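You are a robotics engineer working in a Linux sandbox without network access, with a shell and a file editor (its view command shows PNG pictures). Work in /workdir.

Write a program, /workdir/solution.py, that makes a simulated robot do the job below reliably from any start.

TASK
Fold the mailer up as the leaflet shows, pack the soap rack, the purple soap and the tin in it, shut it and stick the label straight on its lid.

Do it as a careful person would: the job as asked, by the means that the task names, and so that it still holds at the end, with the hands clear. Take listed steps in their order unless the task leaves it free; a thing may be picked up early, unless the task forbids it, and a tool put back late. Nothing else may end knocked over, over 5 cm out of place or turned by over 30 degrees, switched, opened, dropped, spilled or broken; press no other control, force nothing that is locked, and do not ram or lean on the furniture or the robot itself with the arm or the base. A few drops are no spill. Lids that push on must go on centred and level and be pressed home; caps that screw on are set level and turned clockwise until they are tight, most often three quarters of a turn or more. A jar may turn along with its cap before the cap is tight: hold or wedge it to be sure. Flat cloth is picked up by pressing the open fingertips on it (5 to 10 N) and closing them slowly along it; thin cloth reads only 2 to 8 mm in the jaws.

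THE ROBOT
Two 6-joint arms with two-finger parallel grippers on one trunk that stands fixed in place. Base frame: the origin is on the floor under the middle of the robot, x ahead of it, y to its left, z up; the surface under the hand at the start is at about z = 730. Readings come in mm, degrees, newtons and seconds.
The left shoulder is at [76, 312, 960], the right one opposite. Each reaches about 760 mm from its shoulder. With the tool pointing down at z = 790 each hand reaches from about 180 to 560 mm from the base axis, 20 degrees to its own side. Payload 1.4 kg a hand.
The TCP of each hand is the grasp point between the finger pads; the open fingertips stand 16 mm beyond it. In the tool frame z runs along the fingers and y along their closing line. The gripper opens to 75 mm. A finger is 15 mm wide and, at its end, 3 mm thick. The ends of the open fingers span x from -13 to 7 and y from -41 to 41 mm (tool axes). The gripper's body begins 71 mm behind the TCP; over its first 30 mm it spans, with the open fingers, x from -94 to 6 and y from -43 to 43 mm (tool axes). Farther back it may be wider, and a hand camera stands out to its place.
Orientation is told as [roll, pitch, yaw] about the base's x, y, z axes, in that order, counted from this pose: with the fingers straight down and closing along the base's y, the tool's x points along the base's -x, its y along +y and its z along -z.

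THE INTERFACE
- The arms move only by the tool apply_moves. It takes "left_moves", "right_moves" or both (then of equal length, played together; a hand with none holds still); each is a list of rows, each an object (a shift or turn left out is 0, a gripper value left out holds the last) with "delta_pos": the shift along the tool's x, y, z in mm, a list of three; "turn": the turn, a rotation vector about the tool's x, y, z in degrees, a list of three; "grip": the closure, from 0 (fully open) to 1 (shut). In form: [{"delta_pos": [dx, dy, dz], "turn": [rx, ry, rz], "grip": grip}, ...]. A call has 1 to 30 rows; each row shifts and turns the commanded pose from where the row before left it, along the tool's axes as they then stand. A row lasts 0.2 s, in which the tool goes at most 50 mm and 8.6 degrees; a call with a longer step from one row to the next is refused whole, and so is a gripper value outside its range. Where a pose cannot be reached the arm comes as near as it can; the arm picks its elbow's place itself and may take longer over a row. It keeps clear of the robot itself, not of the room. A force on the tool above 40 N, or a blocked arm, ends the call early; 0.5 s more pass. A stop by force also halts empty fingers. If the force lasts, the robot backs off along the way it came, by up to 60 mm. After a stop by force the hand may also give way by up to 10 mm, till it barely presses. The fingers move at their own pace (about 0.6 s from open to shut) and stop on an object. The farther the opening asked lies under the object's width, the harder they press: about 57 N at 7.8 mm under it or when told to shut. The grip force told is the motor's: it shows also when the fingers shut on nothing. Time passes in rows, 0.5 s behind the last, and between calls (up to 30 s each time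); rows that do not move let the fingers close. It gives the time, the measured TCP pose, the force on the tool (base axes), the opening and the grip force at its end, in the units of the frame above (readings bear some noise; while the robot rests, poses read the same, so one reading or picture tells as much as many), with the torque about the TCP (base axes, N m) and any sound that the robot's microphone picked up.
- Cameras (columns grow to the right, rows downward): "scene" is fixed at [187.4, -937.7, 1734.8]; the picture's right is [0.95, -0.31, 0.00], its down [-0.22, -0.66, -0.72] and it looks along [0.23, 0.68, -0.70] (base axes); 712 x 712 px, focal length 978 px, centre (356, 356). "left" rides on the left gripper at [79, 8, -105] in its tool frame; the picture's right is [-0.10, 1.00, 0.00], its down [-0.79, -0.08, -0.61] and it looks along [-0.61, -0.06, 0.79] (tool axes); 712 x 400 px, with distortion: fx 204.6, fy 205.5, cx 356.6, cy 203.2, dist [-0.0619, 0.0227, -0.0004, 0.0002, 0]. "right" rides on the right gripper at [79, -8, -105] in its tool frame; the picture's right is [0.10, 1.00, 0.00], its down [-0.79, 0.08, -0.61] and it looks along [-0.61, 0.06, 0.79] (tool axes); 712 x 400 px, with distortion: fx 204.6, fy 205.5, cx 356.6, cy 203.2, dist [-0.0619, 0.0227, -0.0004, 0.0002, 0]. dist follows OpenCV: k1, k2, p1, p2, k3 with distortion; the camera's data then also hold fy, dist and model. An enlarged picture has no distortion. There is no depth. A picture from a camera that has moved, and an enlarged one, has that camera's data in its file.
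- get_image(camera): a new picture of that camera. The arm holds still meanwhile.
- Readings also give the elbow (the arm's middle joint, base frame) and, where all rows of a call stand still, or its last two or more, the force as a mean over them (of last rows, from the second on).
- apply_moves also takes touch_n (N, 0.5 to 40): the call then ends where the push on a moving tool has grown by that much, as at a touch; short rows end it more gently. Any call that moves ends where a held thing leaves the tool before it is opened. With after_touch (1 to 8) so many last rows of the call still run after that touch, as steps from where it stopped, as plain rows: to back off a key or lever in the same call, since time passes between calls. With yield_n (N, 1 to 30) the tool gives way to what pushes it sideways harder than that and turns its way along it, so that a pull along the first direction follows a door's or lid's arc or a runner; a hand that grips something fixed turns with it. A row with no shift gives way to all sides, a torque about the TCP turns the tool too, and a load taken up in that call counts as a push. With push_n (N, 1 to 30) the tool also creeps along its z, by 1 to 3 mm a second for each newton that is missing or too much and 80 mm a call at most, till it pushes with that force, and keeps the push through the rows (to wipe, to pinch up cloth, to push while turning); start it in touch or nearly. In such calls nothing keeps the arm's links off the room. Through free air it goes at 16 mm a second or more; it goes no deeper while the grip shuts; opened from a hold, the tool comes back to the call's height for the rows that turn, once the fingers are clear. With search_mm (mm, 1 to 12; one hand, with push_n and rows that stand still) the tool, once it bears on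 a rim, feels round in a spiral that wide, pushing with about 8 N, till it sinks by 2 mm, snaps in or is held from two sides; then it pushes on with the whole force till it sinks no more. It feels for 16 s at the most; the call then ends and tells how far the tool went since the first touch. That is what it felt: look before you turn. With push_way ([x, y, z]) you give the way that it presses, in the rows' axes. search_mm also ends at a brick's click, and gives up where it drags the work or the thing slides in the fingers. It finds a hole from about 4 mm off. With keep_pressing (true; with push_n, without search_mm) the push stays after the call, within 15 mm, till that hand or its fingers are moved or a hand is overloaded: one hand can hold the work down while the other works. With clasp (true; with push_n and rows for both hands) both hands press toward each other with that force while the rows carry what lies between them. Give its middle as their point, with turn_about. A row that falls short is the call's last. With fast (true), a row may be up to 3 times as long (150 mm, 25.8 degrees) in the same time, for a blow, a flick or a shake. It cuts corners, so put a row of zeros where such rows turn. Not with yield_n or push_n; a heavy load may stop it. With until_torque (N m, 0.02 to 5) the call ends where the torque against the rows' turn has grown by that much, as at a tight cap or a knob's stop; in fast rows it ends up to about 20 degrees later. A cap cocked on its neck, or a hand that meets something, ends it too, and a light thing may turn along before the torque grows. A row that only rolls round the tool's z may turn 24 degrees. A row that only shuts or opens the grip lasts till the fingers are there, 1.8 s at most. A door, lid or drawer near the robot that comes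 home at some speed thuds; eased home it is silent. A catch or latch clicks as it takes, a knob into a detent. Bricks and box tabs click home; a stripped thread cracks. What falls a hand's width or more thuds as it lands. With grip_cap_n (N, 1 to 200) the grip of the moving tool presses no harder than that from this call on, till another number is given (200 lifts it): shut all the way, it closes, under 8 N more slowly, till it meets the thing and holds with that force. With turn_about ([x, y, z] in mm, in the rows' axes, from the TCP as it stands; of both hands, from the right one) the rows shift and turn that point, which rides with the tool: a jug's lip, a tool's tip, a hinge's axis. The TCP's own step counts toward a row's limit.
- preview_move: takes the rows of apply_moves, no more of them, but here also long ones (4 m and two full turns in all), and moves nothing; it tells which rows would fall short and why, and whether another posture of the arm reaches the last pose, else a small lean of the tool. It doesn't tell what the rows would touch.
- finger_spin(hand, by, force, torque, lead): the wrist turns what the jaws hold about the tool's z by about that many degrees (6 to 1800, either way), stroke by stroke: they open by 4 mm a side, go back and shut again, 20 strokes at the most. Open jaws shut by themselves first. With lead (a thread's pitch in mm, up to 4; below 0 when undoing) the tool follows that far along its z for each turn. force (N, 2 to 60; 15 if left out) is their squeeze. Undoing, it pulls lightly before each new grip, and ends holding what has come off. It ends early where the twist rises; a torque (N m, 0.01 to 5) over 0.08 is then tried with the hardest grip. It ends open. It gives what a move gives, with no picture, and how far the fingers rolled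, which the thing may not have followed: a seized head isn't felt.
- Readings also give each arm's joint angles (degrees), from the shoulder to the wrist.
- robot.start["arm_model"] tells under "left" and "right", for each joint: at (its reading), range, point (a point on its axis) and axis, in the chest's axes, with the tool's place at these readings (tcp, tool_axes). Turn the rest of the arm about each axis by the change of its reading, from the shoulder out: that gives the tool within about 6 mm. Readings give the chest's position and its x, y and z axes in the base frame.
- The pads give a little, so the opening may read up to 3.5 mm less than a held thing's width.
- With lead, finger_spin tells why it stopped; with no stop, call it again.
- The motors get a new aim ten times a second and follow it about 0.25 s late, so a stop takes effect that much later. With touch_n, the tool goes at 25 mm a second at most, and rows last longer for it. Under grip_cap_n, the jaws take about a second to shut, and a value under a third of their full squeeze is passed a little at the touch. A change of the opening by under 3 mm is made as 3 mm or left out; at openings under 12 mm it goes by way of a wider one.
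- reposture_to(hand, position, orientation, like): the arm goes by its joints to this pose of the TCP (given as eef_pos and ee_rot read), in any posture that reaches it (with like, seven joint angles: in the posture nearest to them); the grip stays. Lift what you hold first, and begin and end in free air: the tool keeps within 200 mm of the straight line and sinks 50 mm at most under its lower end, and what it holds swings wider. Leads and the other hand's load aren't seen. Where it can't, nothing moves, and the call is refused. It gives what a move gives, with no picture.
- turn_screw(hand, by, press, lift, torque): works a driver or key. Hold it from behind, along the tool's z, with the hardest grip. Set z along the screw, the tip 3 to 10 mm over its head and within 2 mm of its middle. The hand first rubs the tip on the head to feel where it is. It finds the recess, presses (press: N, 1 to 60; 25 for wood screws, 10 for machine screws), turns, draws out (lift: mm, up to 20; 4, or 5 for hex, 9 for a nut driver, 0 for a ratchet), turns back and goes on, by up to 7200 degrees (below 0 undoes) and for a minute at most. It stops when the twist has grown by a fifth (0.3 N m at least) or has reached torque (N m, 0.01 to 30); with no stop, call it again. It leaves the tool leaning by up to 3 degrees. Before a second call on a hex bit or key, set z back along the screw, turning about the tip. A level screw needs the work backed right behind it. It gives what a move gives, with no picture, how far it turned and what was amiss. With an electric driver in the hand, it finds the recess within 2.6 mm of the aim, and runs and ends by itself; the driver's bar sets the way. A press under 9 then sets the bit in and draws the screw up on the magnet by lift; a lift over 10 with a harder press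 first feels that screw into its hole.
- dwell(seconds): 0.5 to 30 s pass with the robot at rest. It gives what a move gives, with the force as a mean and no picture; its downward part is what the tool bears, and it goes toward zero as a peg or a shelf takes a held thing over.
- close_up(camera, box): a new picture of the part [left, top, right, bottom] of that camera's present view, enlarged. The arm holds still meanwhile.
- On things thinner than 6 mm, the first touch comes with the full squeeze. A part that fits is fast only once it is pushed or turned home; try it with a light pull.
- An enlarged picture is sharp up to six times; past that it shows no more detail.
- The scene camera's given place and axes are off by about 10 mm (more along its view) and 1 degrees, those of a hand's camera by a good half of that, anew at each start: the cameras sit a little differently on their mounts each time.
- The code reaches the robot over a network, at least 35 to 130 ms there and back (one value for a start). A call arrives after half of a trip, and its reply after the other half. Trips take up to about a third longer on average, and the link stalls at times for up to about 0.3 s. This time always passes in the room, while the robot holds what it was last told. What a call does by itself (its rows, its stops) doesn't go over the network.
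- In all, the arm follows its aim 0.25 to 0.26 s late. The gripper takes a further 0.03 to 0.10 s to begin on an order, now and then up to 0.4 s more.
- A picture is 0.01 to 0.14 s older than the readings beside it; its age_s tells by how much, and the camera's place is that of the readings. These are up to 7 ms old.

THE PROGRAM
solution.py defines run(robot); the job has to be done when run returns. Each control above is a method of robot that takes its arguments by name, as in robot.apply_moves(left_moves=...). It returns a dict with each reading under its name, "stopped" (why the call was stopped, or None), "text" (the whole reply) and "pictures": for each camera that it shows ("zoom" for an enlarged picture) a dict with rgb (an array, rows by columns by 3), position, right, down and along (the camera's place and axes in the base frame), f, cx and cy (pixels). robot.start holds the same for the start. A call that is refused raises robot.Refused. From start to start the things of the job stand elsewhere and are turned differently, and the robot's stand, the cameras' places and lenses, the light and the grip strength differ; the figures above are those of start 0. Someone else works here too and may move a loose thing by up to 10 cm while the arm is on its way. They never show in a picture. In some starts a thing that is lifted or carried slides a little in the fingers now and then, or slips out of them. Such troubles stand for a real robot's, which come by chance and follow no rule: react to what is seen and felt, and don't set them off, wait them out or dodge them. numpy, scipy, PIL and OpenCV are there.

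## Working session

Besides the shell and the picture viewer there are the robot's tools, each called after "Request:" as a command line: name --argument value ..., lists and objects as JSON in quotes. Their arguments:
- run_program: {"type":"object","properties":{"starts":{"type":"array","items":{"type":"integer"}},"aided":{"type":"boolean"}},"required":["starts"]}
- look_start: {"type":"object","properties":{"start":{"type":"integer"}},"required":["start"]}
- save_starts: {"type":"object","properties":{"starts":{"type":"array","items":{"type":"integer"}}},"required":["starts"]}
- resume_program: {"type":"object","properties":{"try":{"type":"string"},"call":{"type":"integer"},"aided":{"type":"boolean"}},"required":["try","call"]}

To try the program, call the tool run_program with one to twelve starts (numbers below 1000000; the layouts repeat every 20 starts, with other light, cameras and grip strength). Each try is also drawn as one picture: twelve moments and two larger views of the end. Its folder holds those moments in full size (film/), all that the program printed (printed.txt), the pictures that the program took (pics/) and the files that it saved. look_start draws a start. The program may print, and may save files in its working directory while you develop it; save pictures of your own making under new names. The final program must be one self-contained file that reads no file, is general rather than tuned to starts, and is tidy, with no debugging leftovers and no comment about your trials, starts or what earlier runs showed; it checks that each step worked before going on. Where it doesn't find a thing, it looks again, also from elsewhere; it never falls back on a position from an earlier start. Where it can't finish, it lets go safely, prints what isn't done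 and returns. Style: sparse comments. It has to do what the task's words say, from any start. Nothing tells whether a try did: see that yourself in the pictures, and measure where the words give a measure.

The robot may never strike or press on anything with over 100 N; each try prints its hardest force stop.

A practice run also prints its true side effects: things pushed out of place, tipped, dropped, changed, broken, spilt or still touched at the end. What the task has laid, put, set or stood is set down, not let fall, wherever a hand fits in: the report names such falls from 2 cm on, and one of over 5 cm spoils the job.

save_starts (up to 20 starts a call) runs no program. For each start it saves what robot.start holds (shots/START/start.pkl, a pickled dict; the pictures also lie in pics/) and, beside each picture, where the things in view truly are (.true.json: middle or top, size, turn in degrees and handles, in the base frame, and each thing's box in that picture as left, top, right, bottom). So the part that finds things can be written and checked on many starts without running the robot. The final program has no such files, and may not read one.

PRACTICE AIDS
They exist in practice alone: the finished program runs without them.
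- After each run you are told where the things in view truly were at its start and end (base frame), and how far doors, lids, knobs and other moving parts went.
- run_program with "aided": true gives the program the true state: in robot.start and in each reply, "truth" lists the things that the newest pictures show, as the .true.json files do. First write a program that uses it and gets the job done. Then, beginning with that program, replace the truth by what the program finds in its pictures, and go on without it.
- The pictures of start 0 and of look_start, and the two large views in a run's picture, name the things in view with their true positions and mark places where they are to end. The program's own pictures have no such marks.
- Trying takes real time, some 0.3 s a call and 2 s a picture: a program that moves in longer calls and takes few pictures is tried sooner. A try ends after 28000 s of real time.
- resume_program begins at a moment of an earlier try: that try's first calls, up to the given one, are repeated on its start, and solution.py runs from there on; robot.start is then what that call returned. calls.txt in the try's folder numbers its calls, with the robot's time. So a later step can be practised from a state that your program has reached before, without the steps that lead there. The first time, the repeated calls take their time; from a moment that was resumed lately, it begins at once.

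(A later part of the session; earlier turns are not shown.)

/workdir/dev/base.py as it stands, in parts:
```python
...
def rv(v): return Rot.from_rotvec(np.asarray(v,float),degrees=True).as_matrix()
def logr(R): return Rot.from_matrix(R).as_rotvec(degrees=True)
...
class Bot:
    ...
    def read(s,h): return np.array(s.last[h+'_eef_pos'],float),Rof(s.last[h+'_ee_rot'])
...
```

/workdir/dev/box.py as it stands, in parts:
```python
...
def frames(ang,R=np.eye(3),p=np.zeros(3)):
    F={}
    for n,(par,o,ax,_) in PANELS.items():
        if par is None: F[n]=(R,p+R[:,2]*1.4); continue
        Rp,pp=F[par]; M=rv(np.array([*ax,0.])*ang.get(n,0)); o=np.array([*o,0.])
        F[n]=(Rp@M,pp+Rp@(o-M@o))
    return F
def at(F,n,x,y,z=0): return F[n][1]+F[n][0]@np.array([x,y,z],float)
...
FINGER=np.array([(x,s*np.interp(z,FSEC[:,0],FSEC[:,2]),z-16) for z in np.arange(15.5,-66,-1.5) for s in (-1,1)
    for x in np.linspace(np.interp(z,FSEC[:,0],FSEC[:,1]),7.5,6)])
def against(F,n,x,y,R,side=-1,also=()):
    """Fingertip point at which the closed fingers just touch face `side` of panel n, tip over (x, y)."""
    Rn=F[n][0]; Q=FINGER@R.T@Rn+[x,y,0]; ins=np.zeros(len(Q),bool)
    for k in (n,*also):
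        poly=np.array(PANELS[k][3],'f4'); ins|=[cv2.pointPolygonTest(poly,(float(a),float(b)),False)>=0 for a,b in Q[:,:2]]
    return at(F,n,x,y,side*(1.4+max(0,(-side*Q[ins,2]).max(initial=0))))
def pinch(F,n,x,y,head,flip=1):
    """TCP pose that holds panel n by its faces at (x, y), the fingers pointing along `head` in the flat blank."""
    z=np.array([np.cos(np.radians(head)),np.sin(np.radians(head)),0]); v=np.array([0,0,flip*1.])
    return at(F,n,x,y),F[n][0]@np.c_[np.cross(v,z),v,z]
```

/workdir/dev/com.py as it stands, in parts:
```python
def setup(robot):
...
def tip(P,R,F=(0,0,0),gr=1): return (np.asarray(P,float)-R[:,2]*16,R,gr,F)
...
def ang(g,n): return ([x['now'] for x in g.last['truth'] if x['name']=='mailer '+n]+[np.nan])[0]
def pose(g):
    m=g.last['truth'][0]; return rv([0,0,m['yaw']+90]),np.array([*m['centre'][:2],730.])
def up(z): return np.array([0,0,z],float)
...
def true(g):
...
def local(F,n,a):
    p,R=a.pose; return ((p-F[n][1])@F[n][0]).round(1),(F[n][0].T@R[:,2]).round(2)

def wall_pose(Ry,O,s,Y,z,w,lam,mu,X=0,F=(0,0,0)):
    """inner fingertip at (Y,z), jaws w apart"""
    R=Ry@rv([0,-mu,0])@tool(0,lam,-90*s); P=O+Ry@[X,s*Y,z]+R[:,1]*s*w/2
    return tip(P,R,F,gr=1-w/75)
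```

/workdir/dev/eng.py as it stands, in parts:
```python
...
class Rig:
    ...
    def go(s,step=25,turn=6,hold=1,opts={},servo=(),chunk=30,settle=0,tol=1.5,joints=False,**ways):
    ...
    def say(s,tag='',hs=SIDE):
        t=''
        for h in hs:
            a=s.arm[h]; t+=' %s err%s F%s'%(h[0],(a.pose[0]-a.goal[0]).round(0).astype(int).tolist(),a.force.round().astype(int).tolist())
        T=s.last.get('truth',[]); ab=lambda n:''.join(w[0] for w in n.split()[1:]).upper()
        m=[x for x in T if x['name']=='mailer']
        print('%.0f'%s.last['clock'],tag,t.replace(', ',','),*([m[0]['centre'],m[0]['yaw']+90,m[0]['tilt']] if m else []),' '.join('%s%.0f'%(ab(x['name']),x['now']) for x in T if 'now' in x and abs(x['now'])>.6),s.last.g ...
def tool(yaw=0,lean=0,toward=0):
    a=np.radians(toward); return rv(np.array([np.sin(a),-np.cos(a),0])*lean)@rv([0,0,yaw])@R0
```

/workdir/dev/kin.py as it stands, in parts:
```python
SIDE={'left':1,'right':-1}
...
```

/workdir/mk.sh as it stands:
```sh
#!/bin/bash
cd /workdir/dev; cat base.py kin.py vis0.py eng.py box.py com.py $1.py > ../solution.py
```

```bash
cd /workdir; cat > dev/seq.py <<'EOF'
TABLE=730.
HAND={1:'left',-1:'right'}
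def touch(P,n,R):
    """Fingertip point at which the closed fingers just touch P from the side that n points to."""
    return P-n*(FINGER[FINGER[:,2]>-8]@R.T@n).min()
def back(w,d,grip=None): return (w[0]-w[1][:,2]*d,w[1],w[2] if grip is None else grip)
def moved(w,d): return (w[0]+d,*w[1:])
def pushing(w,F): return (*w[:3],F)
def gripping(w,grip): return (w[0],w[1],grip,*w[3:])
def blend(keys,t):
    keys=np.array(keys,float); return np.array([np.interp(t,np.arange(len(keys)),k) for k in keys.T])
class Job:
    def __init__(J,robot):
        J.r=robot; J.g,J.L,J.Rr,_=setup(robot); J.arm=J.g.arm; J.go=J.g.go; J.say=J.g.say; J.edge=273
        J.grasp={'left':('LLW',160,107,-96,-1),'right':('FW',-100,-45,32,1)}; J.see()
    def see(J,*a):
        J.ang,R,p=true(J.g); J.R,J.O=pose(J.g); J.F=frames(J.ang,R,p)
    def measure(J,h):
        n,*_,flip=J.grasp[h]; J.see(); p,z=local(J.F,n,J.arm[h]); J.grasp[h]=(n,p[0],p[1],np.degrees(np.arctan2(z[1],z[0])),flip); print(h,p,z,J.arm[h].width)
    def snap(J,tag,*cams):
        d={'read':{k:v for k,v in J.g.last.items() if k!='pictures'},'pics':{c:J.r.get_image(camera=c)['pictures'][c] for c in cams},'true':true(J.g)}
        pickle.dump(d,open('%s.pkl'%tag,'wb'))
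    def hold(J,h,F): return (*pinch(F,*J.grasp[h]),1)
    def B(J,x,y,z): return J.O+J.R@[x,y,z]
    def drag(J):
        def both(R,O,X,Y,z,F=(0,0,0)): return {HAND[s]:[tip(O+R@[X,s*Y,z],R@tool(0,30,0),F)] for s in HAND}
        J.go(**both(J.R,J.O,68,135,70)); J.go(servo=SIDE,settle=2,**both(J.R,J.O,68,135,16))
        J.go(step=5,servo=SIDE,**both(J.R,J.O,68,135,3,(0,0,-3)))
        yaw=logr(J.R)[2]; end=np.array([J.edge+40,-80,TABLE]); way={h:[] for h in SIDE}
        for u in np.linspace(0,1,7):
            for h,w in both(rv([0,0,yaw*(1-u)]),J.O+(end-J.O)*u,55,127,3,(-2,0,-3)).items(): way[h]+=w
        J.go(step=10,turn=3,servo=SIDE,**way); J.say('drag')
        J.go(step=15,**both(np.eye(3),end,66,135,45)); J.see()
    def seesaw(J):
        T=tool(90,10,180); W=J.B(-98,-25,2.8); piv=np.array([J.edge,0,TABLE]); M=rv([0,-18,0])
        F=frames({},M@J.R,piv+M@(J.O-piv)); G=at(F,'LLW',160,104)+up(2); TL=pinch(frames({'LLW':26},M@J.R),'LLW',0,0,-98,-1)[1]
        out=-TL[:,2]*[1,1,0]*85
        J.go(right=[tip(W+up(50),T),tip(W+up(10),T)],left=[(G+out+up(50),TL,0),(G+out,TL,0)])
        J.go(step=4,servo=['right'],settle=2,right=[tip(piv+rv([0,-a,0])@(W-piv),T) for a in (0,9,18)]); J.say('tipped'); J.snap('tipped','left','scene')
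        J.go(step=10,servo=['left'],settle=2,left=[(G,TL,0)]); J.go(hold=4,servo=['left'],left=[(G,TL,1)])
        J.go(right=[tip(W+up(60),T),tip(W+[40,-130,150],T)]); J.measure('left'); J.snap('wing','left')
    def walls(J):
        keys=[(8,0,0,4,432,-62,880,34,26,13),(35,30,15,6,402,-85,840,24,20,3),(90,35,5,4,365,-94,830,17,-7,0),(145,37,0,3,335,-94,830,10,-30,0),
              (90,60,0,6,365,-85,840,17,0,0),(72,105,-15,5,355,-94,850,11,17,-2),(60,145,-30,7,350,-95,850,7,37,-2),(88,86,-38,-9,369,-95,840,21,-2,0)]
        def conf(t):
            k=blend(keys,t); return frames(dict(zip(('FW','BW','L','LLW'),k)),rv([0,0,k[7]])@rv([0,k[8],0])@rv([k[9],0,0]),k[4:7])
        F=conf(0); w=J.hold('right',F); L=J.L; sag=F['FW'][0][:,2]*-21
        J.go(joints=True,right=[moved(back(w,70,0),[0,-60,0])])
        J.go(step=12,turn=4,left=[(L.goal[0]+[30,0,40],rv([0,12,0])@L.goal[1],1),J.hold('left',F)])
        J.go(right=[moved(back(w,70,0),sag)]); J.see(); J.snap('air','right','left','scene')
        print('sag',((at(J.F,'FW',-100,-45)-w[0])@F['FW'][0]).round())
        J.go(step=10,right=[moved(gripping(w,0),sag)]); J.go(hold=4,right=[moved(w,sag)]); J.go(step=8,right=[w]); J.measure('right'); J.snap('front','right')
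        for a,b in ((0,1),(1,3),(3,6),(6,7)):
            Fs=[conf(t) for t in np.linspace(a,b,(b-a)*6+1)[1:]]
            J.go(step=15,turn=7,hold=0,chunk=3,settle=3,servo=SIDE,**{h:[J.hold(h,F) for F in Fs] for h in SIDE}); J.say(b)
            if b in (3,6): J.g.last=J.r.dwell(seconds=5); J.see(); print('   ',{k:J.ang[k] for k in ('FW','BW','L','LLW')}); J.snap('bend%d'%b,'right','left')
        J.measure('right'); w=J.hold('left',conf(7)); J.go(hold=3,servo=['left'],left=[gripping(w,0)]); J.go(left=[back(w,70,0),moved(back(w,130,1),up(30))])
        J.set_down('right',(400,-70))
    def set_down(J,h,xy):
        w=J.hold(h,frames({'FW':88,'LOW':90,'ROW':90},np.eye(3),np.array([*xy,TABLE])))
        J.go(step=12,turn=4,servo=[h],settle=2,**{h:[moved(w,up(20))]}); J.go(step=5,servo=[h],**{h:[w,pushing(w,(0,0,-9))]}); J.see(); J.say('down')
    def ear(J,s,end):
        h=HAND[s]; wall='FB'[end>0]+'W'; n=h[0].upper()+wall[0]+'E'; T=J.R@tool(72*s,30,-90*s)
        def P(e):
            F=frames({wall:np.interp(e,(100,150),(87,78 if end>0 and s>0 else 87)),n:e},J.R,J.O); P=at(F,n,end*53,s*108,-1.4); P[2]=TABLE+10
            return tip(touch(P,-F[n][0][:,2],T),T)
        J.go(joints=end<0,**{h:[moved(P(-25),J.R@[0,s*60,70])]}); J.go(**{h:[P(-25)]})
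        J.go(step=8,hold=0,chunk=3,settle=2,servo=[h],**{h:[P(e) for e in np.linspace(-25,150,15)]}); J.g.last=J.r.dwell(seconds=4); J.say(n,[h])
        J.go(step=10,**{h:[P(125),P(100),P(75),moved(P(75),J.R@[0,s*50,55])]}); J.say('rest',[]); J.see()
    def raise_back(J):
        T=J.R@tool(65,48,-112)
        def P(b): F=frames({'BW':b},J.R,J.O); return tip(against(F,'BW',45.5+40,66,T),T)
        J.go(left=[moved(P(60),J.R@[0,90,40]),moved(P(60),J.R@[0,40,5]),P(60)])
        J.go(step=5,chunk=3,settle=2,servo=['left'],left=[P(75),P(93)]); J.say('BW',['left'])
        J.go(step=8,left=[P(70),moved(P(65),J.R@[0,50,8]),moved(P(65),J.R@[0,100,60])]); J.say('rest',[]); J.see()
    def side(J,s):
        h,o=HAND[s],HAND[-s]; A=J.arm[o]; W=lambda *a,**k:wall_pose(J.R,J.O,s,*a,**k)
        flat=(*A.goal,1); piv=J.B(0,-s*(228 if s>0 else 85),0); M=rv(J.R@[s*(12 if s>0 else 16),0,0])
        J.go(**{h:[W(200,150,0,40,0),W(260,130,0,55,0)]}); J.go(step=10,**{o:[(piv+M@(flat[0]-piv),M@flat[1],1)],h:[W(260,60,0,55,0)]})
        J.go(step=10,**{h:[W(200,48,0,58,0)]}); J.go(step=8,**{o:[flat,pushing(flat,(0,0,-10))],h:[W(190,58,0,58,0)]}); J.see(); J.say('under',[])
        opts=dict(step=8,turn=4,hold=0,chunk=3,settle=1,servo=[h])
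        J.go(**opts,**{h:[W(*k) for k in ((165,80,0,58,0),(125,105,0,58,5),(85,112,10,55,10),(60,105,40,48,15),(45,78,49,35,22),(46,60,44,25,25))]}); J.say('over',[h])
        J.go(step=6,turn=4,servo=[h],**{h:[W(*k) for k in ((44,48,44,12,24),(42,34,45,6,22),(42,23,45,2,22))]}); J.say('deep',[h])
        J.go(step=5,hold=2,servo=[h],opts=dict(grip_cap_n=200),**{h:[W(*k) for k in ((53,22,33,0,22),(63,22,23,0,22),(72,22,13,0,22))]}); J.say('in',[h]); print(J.arm[h].width)
        shut=gripping(W(75,22,9.5,0,22),1); J.go(hold=5,servo=[h],opts=dict(grip_cap_n=6),**{h:[shut]})
        J.go(hold=2,servo=[h],**{h:[pushing(shut,(0,0,-16))]}); J.say('push',[h]); print(J.arm[h].width)
        J.go(hold=2,opts=dict(grip_cap_n=200),**{h:[W(70,22,20,0,22)]}); J.go(**{h:[W(70,95,20,0,22)]}); J.see()
        T=J.R@tool(s*60,15,-90*s); top=tip(J.B(0,s*79,73),T)
        J.go(servo=[h],settle=2,**{h:[moved(top,up(12))]}); J.go(step=5,hold=2,servo=[h],**{h:[top,pushing(top,(0,0,-10))]}); J.go(**{h:[moved(top,up(30))]}); J.say('seated',[]); J.see()
    def grab_side(J,s):
        h,o=HAND[s],HAND[-s]; W=lambda *a,**k:wall_pose(J.R,J.O,s,*a,**k); A=J.arm[o]
        J.go(**{h:[W(66,100,28,0,26)]}); J.go(step=12,servo=[h],settle=2,**{h:[W(66,38,28,0,26)]}); J.go(hold=4,servo=[h],**{h:[gripping(W(75,38,9.5,0,26),1)]}); print('grab',J.arm[h].width)
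        w=(*A.goal,.65); J.go(hold=3,**{o:[w]}); J.go(**{o:[back(w,60),moved(back(w,60,1),[0,-s*60,50])]}); J.see()
    def carry(J,h,xy):
        A=J.arm[h]; p,R=A.pose; w=(np.array([*xy,TABLE])+J.R.T@(p-J.O),J.R.T@R,1)
        J.go(step=12,turn=4,servo=[h],settle=2,**{h:[(p+up(20),R,1),moved(w,up(20))]}); J.go(step=5,servo=[h],**{h:[w,pushing(w,(0,0,-9))]}); J.see(); J.say('carried',[h])
EOF
cat > dev/e31.py <<'EOF'
def run(robot):
    J=Job(robot); J.drag(); J.seesaw(); J.walls()
EOF
sed -i 's/com.py \$1.py/com.py seq.py $1.py/' mk.sh; ./mk.sh e31
```

```text
(no output)
```

Request:
run_program --starts '[1]' --aided true

```text
start 1: the program ran to its end; ended at 101 s after 68 calls; force stops 0; side effects: sp box front is still touched; picture: runs/035_start1/film.png
truly, at the start (base frame, mm): mailer middle [452.0, -55.0, 731.0], turned -89.0 degrees; soap rack middle [564.0, 272.0, 750.0], turned -83.0 degrees; mailer inside top [456.0, -55.0, 733.0], turned -89.0 degrees; purple soap middle [397.0, 243.0, 750.0], turned -76.0 degrees; tin middle [480.0, 258.0, 750.0], turned -90.0 degrees; label middle [453.0, -390.0, 806.0], turned -90.0 degrees; mailer right front ear middle [375.0, -157.0, 731.0], turned to -0.0 degrees (shut 90.0, open 0.0); mailer front wall middle [372.0, -57.0, 731.0], turned to -0.0 degrees (shut 90.0, open 0.0); mailer right outer wall middle [454.0, -173.0, 731.0], turned to -0.0 degrees (shut 90.0, open 0.0); mailer right wall top middle [455.0, -211.0, 731.0], turned to -0.0 degrees (shut 90.0, open 0.0); mailer left front ear middle [371.0, 43.0, 731.0], turned to -0.0 degrees (shut 90.0, open 0.0); mailer right inner wall middle [456.0, -248.0, 731.0], turned to -0.0 degrees (shut 90.0, open 0.0); mailer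 right back ear middle [532.0, -154.0, 731.0], turned to 0.0 degrees (shut 90.0, open 0.0); mailer back wall middle [532.0, -54.0, 731.0], turned to -0.0 degrees (shut 90.0, open 0.0); mailer left outer wall middle [449.0, 63.0, 731.0], turned to -0.0 degrees (shut 90.0, open 0.0); mailer left wall top middle [449.0, 100.0, 731.0], turned to 0.0 degrees (shut 90.0, open 0.0)
truly, at the end (base frame, mm): mailer middle [398.0, -70.0, 732.0], turned -90.0 degrees; soap rack middle [564.0, 272.0, 750.0], turned -83.0 degrees; mailer inside top [402.0, -70.0, 733.0], turned -90.0 degrees; purple soap middle [397.0, 243.0, 750.0], turned -76.0 degrees; tin middle [480.0, 258.0, 750.0], turned -90.0 degrees; label middle [453.0, -390.0, 806.0], turned -90.0 degrees; mailer front wall middle [352.0, -70.0, 766.0], turned to 88.0 degrees (shut 90.0, open 0.0); mailer right front ear middle [351.0, -170.0, 764.0], turned to -1.3 degrees (shut 90.0, open 0.0); mailer right outer wall middle [399.0, -188.0, 732.0], turned to 0.1 degrees (shut 90.0, open 0.0); mailer back wall middle [456.0, -70.0, 764.0], turned to 68.6 degrees (shut 90.0, open 0.0); mailer right back ear middle [456.0, -169.0, 762.0], turned to -1.4 degrees (shut 90.0, open 0.0); mailer right wall top middle [399.0, -226.0, 732.0], turned to 0.8 degrees (shut 90.0, open 0.0); mailer left front ear middle [351.0, 30.0, 764.0], turned to -1.3 degrees (shut 90.0, open 0.0); mailer lid middle [499.0, -70.0, 828.0], turned to -21.5 degrees (shut 90.0, open 0.0); mailer right lid wing middle [498.0, -167.0, 827.0], turned to 0.0 degrees (shut 90.0, open 0.0); mailer right inner wall middle [399.0, -263.0, 733.0], turned to 0.8 degrees (shut 90.0, open 0.0)
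truly, parts that move: mailer right front ear turns from 90 (shut) to 0 (open) degrees: -0 at the start, -7.3 to 0.2 on the way, -1.3 at the end; mailer front wall turns from 90 (shut) to 0 (open) degrees: -0 at the start, -5.1 to 140.2 on the way, 88 at the end; mailer right outer wall turns from 90 (shut) to 0 (open) degrees: -0 at the start, -1.8 to 0.7 on the way, 0.1 at the end; mailer right wall top turns from 90 (shut) to 0 (open) degrees: -0 at the start, -0 to 1.2 on the way, 0.8 at the end; mailer left front ear turns from 90 (shut) to 0 (open) degrees: -0 at the start, -1.3 to -0 on the way, -1.3 at the end; mailer right inner wall turns from 90 (shut) to 0 (open) degrees: -0 at the start, -0 to 0.8 on the way, 0.8 at the end; mailer right back ear turns from 90 (shut) to 0 (open) degrees: 0 at the start, -1.4 to 0 on the way, -1.4 at the end; mailer back wall turns from 90 (shut) to 0 (open) degrees: -0 at the start, -1.6 to 136 on the way, 68.6 at the end
15 drag  l err[5,1,2] F[6,-3,1] r err[5,0,2] F[4,1,1] [321.0, -73.0, 732.0] -1.0 0  
25 tipped  l err[-1,1,-3] F[0,0,2] r err[-1,-1,1] F[-3,-3,3] [304.0, -68.0, 743.0] 1.0 18 FW-2 
left [168.5 101.4  -1.3] [-0.16 -0.99 -0.01] 2.0
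sag [ -1.  -1. -15.]
right [-102.2  -43.    -1.4] [ 0.85  0.53 -0.01] 2.3
58 1  l err[2,1,0] F[4,3,2] r err[-1,-2,-2] F[-2,-1,-3] [403.0, -86.0, 845.0] 23.0 10 LLW7 FW46 L21 ROW-1 BW13 RWT1 
65 3  l err[3,2,-3] F[3,3,-7] r err[1,1,1] F[-5,-3,1] [336.0, -91.0, 828.0] 10.0 24 LLW4 FW138 RFE-7 ROW-2 BW42 RWT1 
    {'FW': 138.7, 'BW': 43.2, 'L': -0.8, 'LLW': 3.4}
81 6  l err[2,1,-1] F[5,7,-6] r err[-2,0,1] F[-2,-5,4] [341.0, -95.0, 847.0] 8.0 46 LLW8 FW53 RFE-1 LFE-1 L-12 LBE-2 LOW-2 BW136 
    {'FW': 55.4, 'BW': 136.0, 'L': -13.7, 'LLW': 7.8}
92 7  l err[-2,-1,-2] F[2,0,-5] r err[0,1,2] F[4,-1,-1] [368.0, -94.0, 840.0] 20.0 2 LLW-9 FW85 RFE-1 LBE-1 L-41 BW92 ROW-2 RBE-1 RWT1 
right [-102.1  -43.7    0.2] [0.85 0.52 0.01] 2.3
101 down  l err[1,0,0] F[0,-2,-4] r err[-1,-2,-1] F[0,1,13] [398.0, -70.0, 732.0] 0.0 0 FW88 RFE-1 BW69 RBE-1 RWT1 LFE-1 L-22 RIW1
```

```bash
cd /workdir; python3 - <<'EOF'
s=open('dev/seq.py').read()
s=s.replace("""    def walls(J):
        keys=[(8,0,0,4,432,-62,880,34,26,13),(35,30,15,6,402,-85,840,24,20,3),(90,35,5,4,365,-94,830,17,-7,0),(145,37,0,3,335,-94,830,10,-30,0),
              (90,60,0,6,365,-85,840,17,0,0),(72,105,-15,5,355,-94,850,11,17,-2),(60,145,-30,7,350,-95,850,7,37,-2),(88,86,-38,-9,369,-95,840,21,-2,0)]
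        def conf(t):
            k=blend(keys,t); return frames(dict(zip(('FW','BW','L','LLW'),k)),rv([0,0,k[7]])@rv([0,k[8],0])@rv([k[9],0,0]),k[4:7])
        F=conf(0)""","""    def hand_over(J):
        F=conf(0)""")
s=s.replace("""        for a,b in ((0,1),(1,3),(3,6),(6,7)):""","""    def walls(J):
        for a,b in ((0,1),(1,3),(3,6),(6,7)):""")
s=s.replace("class Job:","""AIR=[(8,0,0,4,432,-62,880,34,26,13),(35,30,15,6,402,-85,840,24,20,3),(90,35,5,4,365,-94,830,17,-7,0),(151,34,0,3,335,-94,830,10,-33,0),
     (90,60,0,6,365,-85,840,17,0,0),(72,105,-15,5,355,-94,850,11,17,-2),(62,157,-43,7,355,-95,850,7,37,-2),(88,86,-38,-9,369,-95,840,21,-2,0)]
def conf(t):
    k=blend(AIR,t); return frames(dict(zip(('FW','BW','L','LLW'),k)),rv([0,0,k[7]])@rv([0,k[8],0])@rv([k[9],0,0]),k[4:7])
class Job:""")
open('dev/seq.py','w').write(s)
EOF
cat > dev/e31.py <<'EOF'
def run(robot):
    J=Job(robot); J.L.grip=J.Rr.grip=1; J.measure('left'); J.measure('right'); J.walls()
    J.ear(1,-1); J.ear(1,1); J.raise_back(); J.snap('ears','left','right','scene')
EOF
./mk.sh e31; grep -n " 5[0-4]\.[0-9] s" runs/035_start1/calls.txt
```

```text
27:27 50.5 s apply_moves
28:28 50.5 s get_image
29:29 51.7 s apply_moves
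30:30 52.9 s apply_moves
31:31 54.0 s apply_moves
```

Request:
resume_program --try "035_start1" --call 28 --aided true

```text
start 1: the program ran to its end; ended at 156 s after 74 calls; force stops 0; side effects: sp box front is still touched; picture: runs/036_start1/film.png
truly, at the start (base frame, mm): mailer middle [452.0, -55.0, 731.0], turned -89.0 degrees; soap rack middle [564.0, 272.0, 750.0], turned -83.0 degrees; mailer inside top [456.0, -55.0, 733.0], turned -89.0 degrees; purple soap middle [397.0, 243.0, 750.0], turned -76.0 degrees; tin middle [480.0, 258.0, 750.0], turned -90.0 degrees; label middle [453.0, -390.0, 806.0], turned -90.0 degrees; mailer right front ear middle [375.0, -157.0, 731.0], turned to -0.0 degrees (shut 90.0, open 0.0); mailer front wall middle [372.0, -57.0, 731.0], turned to -0.0 degrees (shut 90.0, open 0.0); mailer right outer wall middle [454.0, -173.0, 731.0], turned to -0.0 degrees (shut 90.0, open 0.0); mailer right wall top middle [455.0, -211.0, 731.0], turned to -0.0 degrees (shut 90.0, open 0.0); mailer left front ear middle [371.0, 43.0, 731.0], turned to -0.0 degrees (shut 90.0, open 0.0); mailer right inner wall middle [456.0, -248.0, 731.0], turned to -0.0 degrees (shut 90.0, open 0.0); mailer right back ear middle [532.0, -154.0, 731.0], turned to 0.0 degrees (shut 90.0, open 0.0); mailer back wall middle [532.0, -54.0, 731.0], turned to -0.0 degrees (shut 90.0, open 0.0); mailer left outer wall middle [449.0, 63.0, 731.0], turned to -0.0 degrees (shut 90.0, open 0.0); mailer left wall top middle [449.0, 100.0, 731.0], turned to 0.0 degrees (shut 90.0, open 0.0)
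truly, at the end (base frame, mm): mailer middle [395.0, -75.0, 732.0], turned -91.0 degrees; soap rack middle [564.0, 272.0, 750.0], turned -83.0 degrees; mailer inside top [399.0, -75.0, 733.0], turned -91.0 degrees; purple soap middle [397.0, 243.0, 750.0], turned -76.0 degrees; tin middle [480.0, 258.0, 750.0], turned -90.0 degrees; label middle [453.0, -390.0, 806.0], turned -90.0 degrees; mailer front wall middle [349.0, -75.0, 766.0], turned to 89.0 degrees (shut 90.0, open 0.0); mailer right front ear middle [348.0, -175.0, 764.0], turned to -1.1 degrees (shut 90.0, open 0.0); mailer left lid wing middle [483.0, 21.0, 833.0], turned to 1.3 degrees (shut 90.0, open 0.0); mailer right outer wall middle [394.0, -193.0, 732.0], turned to 0.6 degrees (shut 90.0, open 0.0); mailer back wall middle [449.0, -76.0, 765.0], turned to 77.0 degrees (shut 90.0, open 0.0); mailer right back ear middle [448.0, -176.0, 763.0], turned to -1.2 degrees (shut 90.0, open 0.0); mailer left back ear middle [430.0, 8.0, 768.0], turned to 77.8 degrees (shut 90.0, open 0.0); mailer left inner wall middle [398.0, 117.0, 732.0], turned to -0.0 degrees (shut 90.0, open 0.0); mailer left wall top middle [397.0, 80.0, 732.0], turned to 0.1 degrees (shut 90.0, open 0.0); mailer right wall top middle [394.0, -231.0, 732.0], turned to 0.8 degrees (shut 90.0, open 0.0)
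truly, parts that move: mailer right front ear turns from 90 (shut) to 0 (open) degrees: -0 at the start, -9 to 0.2 on the way, -1.1 at the end; mailer front wall turns from 90 (shut) to 0 (open) degrees: -0 at the start, -5.1 to 139.7 on the way, 89 at the end; mailer right outer wall turns from 90 (shut) to 0 (open) degrees: -0 at the start, -2 to 0.7 on the way, 0.6 at the end; mailer right wall top turns from 90 (shut) to 0 (open) degrees: -0 at the start, -0 to 1.2 on the way, 0.8 at the end; mailer left front ear turns from 90 (shut) to 0 (open) degrees: -0 at the start, -1.1 to 121.4 on the way, 56.2 at the end; mailer right inner wall turns from 90 (shut) to 0 (open) degrees: -0 at the start, -0 to 0.8 on the way, 0.8 at the end; mailer right back ear turns from 90 (shut) to 0 (open) degrees: 0 at the start, -1.2 to 0 on the way, -1.2 at the end; mailer back wall turns from 90 (shut) to 0 (open) degrees: -0 at the start, -1.6 to 138.5 on the way, 77 at the end
left [170.6 102.2  -2.8] [-0.16 -0.99  0.  ] 2.0
right [-102.2  -43.4   -1.3] [ 0.85  0.53 -0.01] 2.3
59 1  l err[2,1,0] F[-4,1,0] r err[0,-2,-2] F[-4,0,-3] [405.0, -85.0, 846.0] 23.0 11 LLW7 FW45 L23 ROW-1 BW13 RWT1 
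66 3  l err[2,2,-6] F[2,1,-10] r err[1,1,4] F[-7,-1,6] [338.0, -89.0, 828.0] 11.0 22 LLW3 FW139 RFE-8 BW47 ROW-2 L-2 RWT1 
    {'FW': 139.7, 'BW': 49.2, 'L': -5.9, 'LLW': 2.4}
82 6  l err[5,2,0] F[4,6,-1] r err[-4,1,1] F[0,-4,2] [339.0, -94.0, 846.0] 9.0 49 LLW8 FW53 RFE-1 LFE-1 L-12 LBE-5 LOW-2 BW138 
    {'FW': 53.9, 'BW': 138.5, 'L': -12.5, 'LLW': 7.8}
92 7  l err[-4,0,-2] F[1,-1,-4] r err[1,1,0] F[4,0,-1] [368.0, -91.0, 840.0] 20.0 1 LLW-9 FW86 RFE-1 LBE-1 L-43 BW92 ROW-2 RBE-1 RWT1 
right [-102.   -47.9    1.7] [ 0.85  0.53 -0.01] 2.3
102 down  l err[2,0,0] F[0,-2,-4] r err[-4,-1,0] F[0,-2,16] [395.0, -75.0, 732.0] 0.0 0 FW89 RFE-1 BW70 RBE-1 RWT1 LFE-1 L-25 RIW1 
122 LFE  l err[8,-3,4] F[4,0,2] [391.0, -72.0, 732.0] 3.0 0 LFE121 FW88 RFE-1 LBE-1 BW70 RBE-1 
125 rest  [392.0, -72.0, 732.0] 2.0 0 FW88 RFE-1 LFE56 LBE-1 BW70 RBE-1 
140 LBE  l err[-1,-2,0] F[4,-3,-2] [394.0, -74.0, 732.0] 0.0 0 LBE134 FW88 RFE-1 LFE56 BW51 
144 rest  [394.0, -74.0, 732.0] 0.0 0 FW88 RFE-1 LBE78 LFE56 BW58 
151 BW  l err[-1,1,0] F[-3,2,1] [396.0, -76.0, 734.0] -1.0 3 LBE78 FW92 RFE-1 LLW1 BW88 LFE56 L-25 
156 rest  [395.0, -75.0, 732.0] -1.0 0 FW89 RFE-1 LLW1 BW77 RBE-1 LBE78 RWT1
```

```bash
cd /workdir
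cat > dev/e32.py <<'EOF'
def run(robot):
    J=Job(robot); J.Rr.grip=1; W=lambda *a,**k:wall_pose(J.R,J.O,1,*a,**k)
    J.go(hold=3,left=[W(68,35,24,0,28)]); J.go(left=[W(68,130,24,0,28)]); J.see()
    TL=J.R@tool(-75,28,0); TR=J.R@tool(-65,48,112); F=frames({'FW':88,'BW':84},J.R,J.O)
    a=tip(against(F,'FW',-45.5-48,-58,TL),TL); b=tip(against(F,'BW',45.5+48,-62,TR),TR); ex=J.R[:,0]
    J.go(left=[moved(a,-ex*25+up(90)),moved(a,-ex*15)])
    J.go(step=5,left=[a],right=[b])
    for f in (5,10,15,20,25):
        J.go(hold=3,left=[pushing(a,ex*f)],right=[pushing(b,-ex*f)]); J.see(); print(f,[J.ang[k] for k in('BW','FW','LWT')],J.L.force,J.Rr.force,J.O,J.g.last['truth'][0]['tilt'])
        if J.ang['BW']>87: break
    J.go(left=[a,moved(a,-ex*15)],right=[b,moved(b,ex*15)]); J.see(); print([J.ang[k] for k in('BW','FW','LWT')])
EOF
./mk.sh e32; tail -2 runs/033_start1/calls.txt
```

```text
398 801.9 s apply_moves
399 801.9 s get_image
```

Request:
resume_program --try "033_start1" --call 398 --aided true

```text
start 1: the program ran to its end; ended at 816 s after 8 calls; force stops 0; side effects: none; picture: runs/037_start1/film.png
truly, at the start (base frame, mm): mailer middle [452.0, -55.0, 731.0], turned -89.0 degrees; soap rack middle [564.0, 272.0, 750.0], turned -83.0 degrees; mailer inside top [456.0, -55.0, 733.0], turned -89.0 degrees; purple soap middle [397.0, 243.0, 750.0], turned -76.0 degrees; tin middle [480.0, 258.0, 750.0], turned -90.0 degrees; label middle [453.0, -390.0, 806.0], turned -90.0 degrees; mailer right front ear middle [375.0, -157.0, 731.0], turned to -0.0 degrees (shut 90.0, open 0.0); mailer front wall middle [372.0, -57.0, 731.0], turned to -0.0 degrees (shut 90.0, open 0.0); mailer right outer wall middle [454.0, -173.0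, 731.0], turned to -0.0 degrees (shut 90.0, open 0.0); mailer right wall top middle [455.0, -211.0, 731.0], turned to -0.0 degrees (shut 90.0, open 0.0); mailer left front ear middle [371.0, 43.0, 731.0], turned to -0.0 degrees (shut 90.0, open 0.0); mailer right inner wall middle [456.0, -248.0, 731.0], turned to -0.0 degrees (shut 90.0, open 0.0); mailer right back ear middle [532.0, -154.0, 731.0], turned to 0.0 degrees (shut 90.0, open 0.0); mailer back wall middle [532.0, -54.0, 731.0], turned to -0.0 degrees (shut 90.0, open 0.0); mailer left outer wall middle [449.0, 63.0, 731.0], turned to -0.0 degrees (shut 90.0, open 0.0); mailer left wall top middle [449.0, 100.0, 731.0], turned to 0.0 degrees (shut 90.0, open 0.0)
truly, at the end (base frame, mm): mailer middle [391.0, 44.0, 731.0], turned -88.0 degrees; soap rack middle [564.0, 273.0, 750.0], turned -83.0 degrees; mailer inside top [395.0, 44.0, 733.0], turned -88.0 degrees; purple soap middle [397.0, 244.0, 750.0], turned -76.0 degrees; tin middle [480.0, 258.0, 750.0], turned -90.0 degrees; label middle [453.0, -390.0, 806.0], turned -90.0 degrees; mailer right back ear middle [432.0, -54.0, 764.0], turned to 18.0 degrees (shut 90.0, open 0.0); mailer right front ear middle [368.0, -36.0, 764.0], turned to 93.3 degrees (shut 90.0, open 0.0); mailer front wall middle [346.0, 43.0, 766.0], turned to 91.1 degrees (shut 90.0, open 0.0); mailer right lid wing middle [437.0, -52.0, 843.0], turned to 1.4 degrees (shut 90.0, open 0.0); mailer back wall middle [436.0, 45.0, 766.0], turned to 91.1 degrees (shut 90.0, open 0.0); mailer lid middle [435.0, 45.0, 844.0], turned to -1.5 degrees (shut 90.0, open 0.0); mailer right outer wall middle [394.0, -74.0, 732.0], turned to 0.0 degrees (shut 90.0, open 0.0); mailer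 right wall top middle [395.0, -112.0, 732.0], turned to 1.0 degrees (shut 90.0, open 0.0); mailer left front ear middle [364.0, 123.0, 764.0], turned to 89.4 degrees (shut 90.0, open 0.0); mailer right inner wall middle [396.0, -149.0, 733.0], turned to 1.0 degrees (shut 90.0, open 0.0)
truly, parts that move: mailer right front ear turns from 90 (shut) to 0 (open) degrees: -0 at the start, -0 to 93.3 on the way, 93.3 at the end; mailer front wall turns from 90 (shut) to 0 (open) degrees: -0 at the start, -0 to 91.1 on the way, 91.1 at the end; mailer right outer wall turns from 90 (shut) to 0 (open) degrees: -0 at the start, -0 to 0.6 on the way, 0 at the end; mailer right wall top turns from 90 (shut) to 0 (open) degrees: -0 at the start, -0 to 1.1 on the way, 1 at the end; mailer left front ear turns from 90 (shut) to 0 (open) degrees: -0 at the start, -0 to 89.9 on the way, 89.4 at the end; mailer right inner wall turns from 90 (shut) to 0 (open) degrees: -0 at the start, -0 to 1.1 on the way, 1 at the end; mailer right back ear turns from 90 (shut) to 0 (open) degrees: 0 at the start, 0 to 18 on the way, 18 at the end; mailer back wall turns from 90 (shut) to 0 (open) degrees: -0 at the start, -0 to 91.1 on the way, 91.1 at the end
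5 [91.1, 91.1, 90.7] [-5.3  0.9 -2.9] [ 3.2 -0.8  2.5] [391.  43. 730.] 1
[91.1, 91.1, 90.7]
```

```bash
cd /workdir && ls -la dev && cat mk.sh
```

```text
total 276
drwxr-xr-x 2 agent agent  4096 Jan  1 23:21 .
drwxr-xr-x 8 agent agent  4096 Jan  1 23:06 ..
-rw-r--r-- 1 agent agent  1575 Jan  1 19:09 base.py
-rw-r--r-- 1 agent agent  2523 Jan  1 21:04 box.py
-rw-r--r-- 1 agent agent 73696 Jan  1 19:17 cal.pkl
-rw-r--r-- 1 agent agent  1867 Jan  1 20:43 col.py
-rw-r--r-- 1 agent agent  2434 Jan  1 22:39 com.py
-rw-r--r-- 1 agent agent  1332 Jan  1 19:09 e1.py
-rw-r--r-- 1 agent agent  1309 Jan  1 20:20 e10.py
-rw-r--r-- 1 agent agent   643 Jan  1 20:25 e11.py
-rw-r--r-- 1 agent agent  1184 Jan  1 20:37 e12.py
-rw-r--r-- 1 agent agent   473 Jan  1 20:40 e13.py
-rw-r--r-- 1 agent agent  1511 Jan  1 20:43 e14.py
-rw-r--r-- 1 agent agent  2025 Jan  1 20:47 e15.py
-rw-r--r-- 1 agent agent   935 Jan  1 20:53 e16.py
-rw-r--r-- 1 agent agent  1943 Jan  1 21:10 e17.py
-rw-r--r-- 1 agent agent  1654 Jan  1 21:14 e18.py
-rw-r--r-- 1 agent agent  1731 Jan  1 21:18 e19.py
-rw-r--r-- 1 agent agent  1284 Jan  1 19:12 e2.py
-rw-r--r-- 1 agent agent   905 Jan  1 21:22 e20.py
-rw-r--r-- 1 agent agent  1005 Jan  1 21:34 e21.py
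-rw-r--r-- 1 agent agent  1596 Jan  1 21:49 e22.py
-rw-r--r-- 1 agent agent  1298 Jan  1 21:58 e23.py
-rw-r--r-- 1 agent agent  1687 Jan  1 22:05 e24.py
-rw-r--r-- 1 agent agent   874 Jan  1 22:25 e25.py
-rw-r--r-- 1 agent agent   856 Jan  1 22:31 e26.py
-rw-r--r-- 1 agent agent  1106 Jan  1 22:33 e27.py
-rw-r--r-- 1 agent agent  1315 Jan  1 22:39 e28.py
-rw-r--r-- 1 agent agent   597 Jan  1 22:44 e29.py
-rw-r--r-- 1 agent agent  1701 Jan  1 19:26 e3.py
-rw-r--r-- 1 agent agent   965 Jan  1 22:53 e30.py
-rw-r--r-- 1 agent agent   188 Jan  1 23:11 e31.py
-rw-r--r-- 1 agent agent   810 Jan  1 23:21 e32.py
-rw-r--r-- 1 agent agent  2006 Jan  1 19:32 e4.py
-rw-r--r-- 1 agent agent  2121 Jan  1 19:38 e5.py
-rw-r--r-- 1 agent agent  1181 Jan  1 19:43 e6.py
-rw-r--r-- 1 agent agent  1524 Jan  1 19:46 e7.py
-rw-r--r-- 1 agent agent   712 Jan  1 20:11 e8.py
-rw-r--r-- 1 agent agent   744 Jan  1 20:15 e9.py
-rw-r--r-- 1 agent agent  5128 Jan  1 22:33 eng.py
-rw-r--r-- 1 agent agent  1170 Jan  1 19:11 geo.py
-rw-r--r-- 1 agent agent  1801 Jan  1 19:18 kin.py
-rw-r--r-- 1 agent agent  3223 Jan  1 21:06 ld.py
-rw-r--r-- 1 agent agent   377 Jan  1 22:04 mont.py
-rw-r--r-- 1 agent agent  2027 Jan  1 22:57 opt2.py
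-rw-r--r-- 1 agent agent   608 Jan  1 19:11 poses.npy
-rw-r--r-- 1 agent agent   644 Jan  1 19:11 rect.py
-rw-r--r-- 1 agent agent  7990 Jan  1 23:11 seq.py
-rw-r--r-- 1 agent agent  1171 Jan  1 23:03 t.py
-rw-r--r-- 1 agent agent  3104 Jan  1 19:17 vis0.py
#!/bin/bash
cd /workdir/dev; cat base.py kin.py vis0.py eng.py box.py com.py seq.py $1.py > ../solution.py
```

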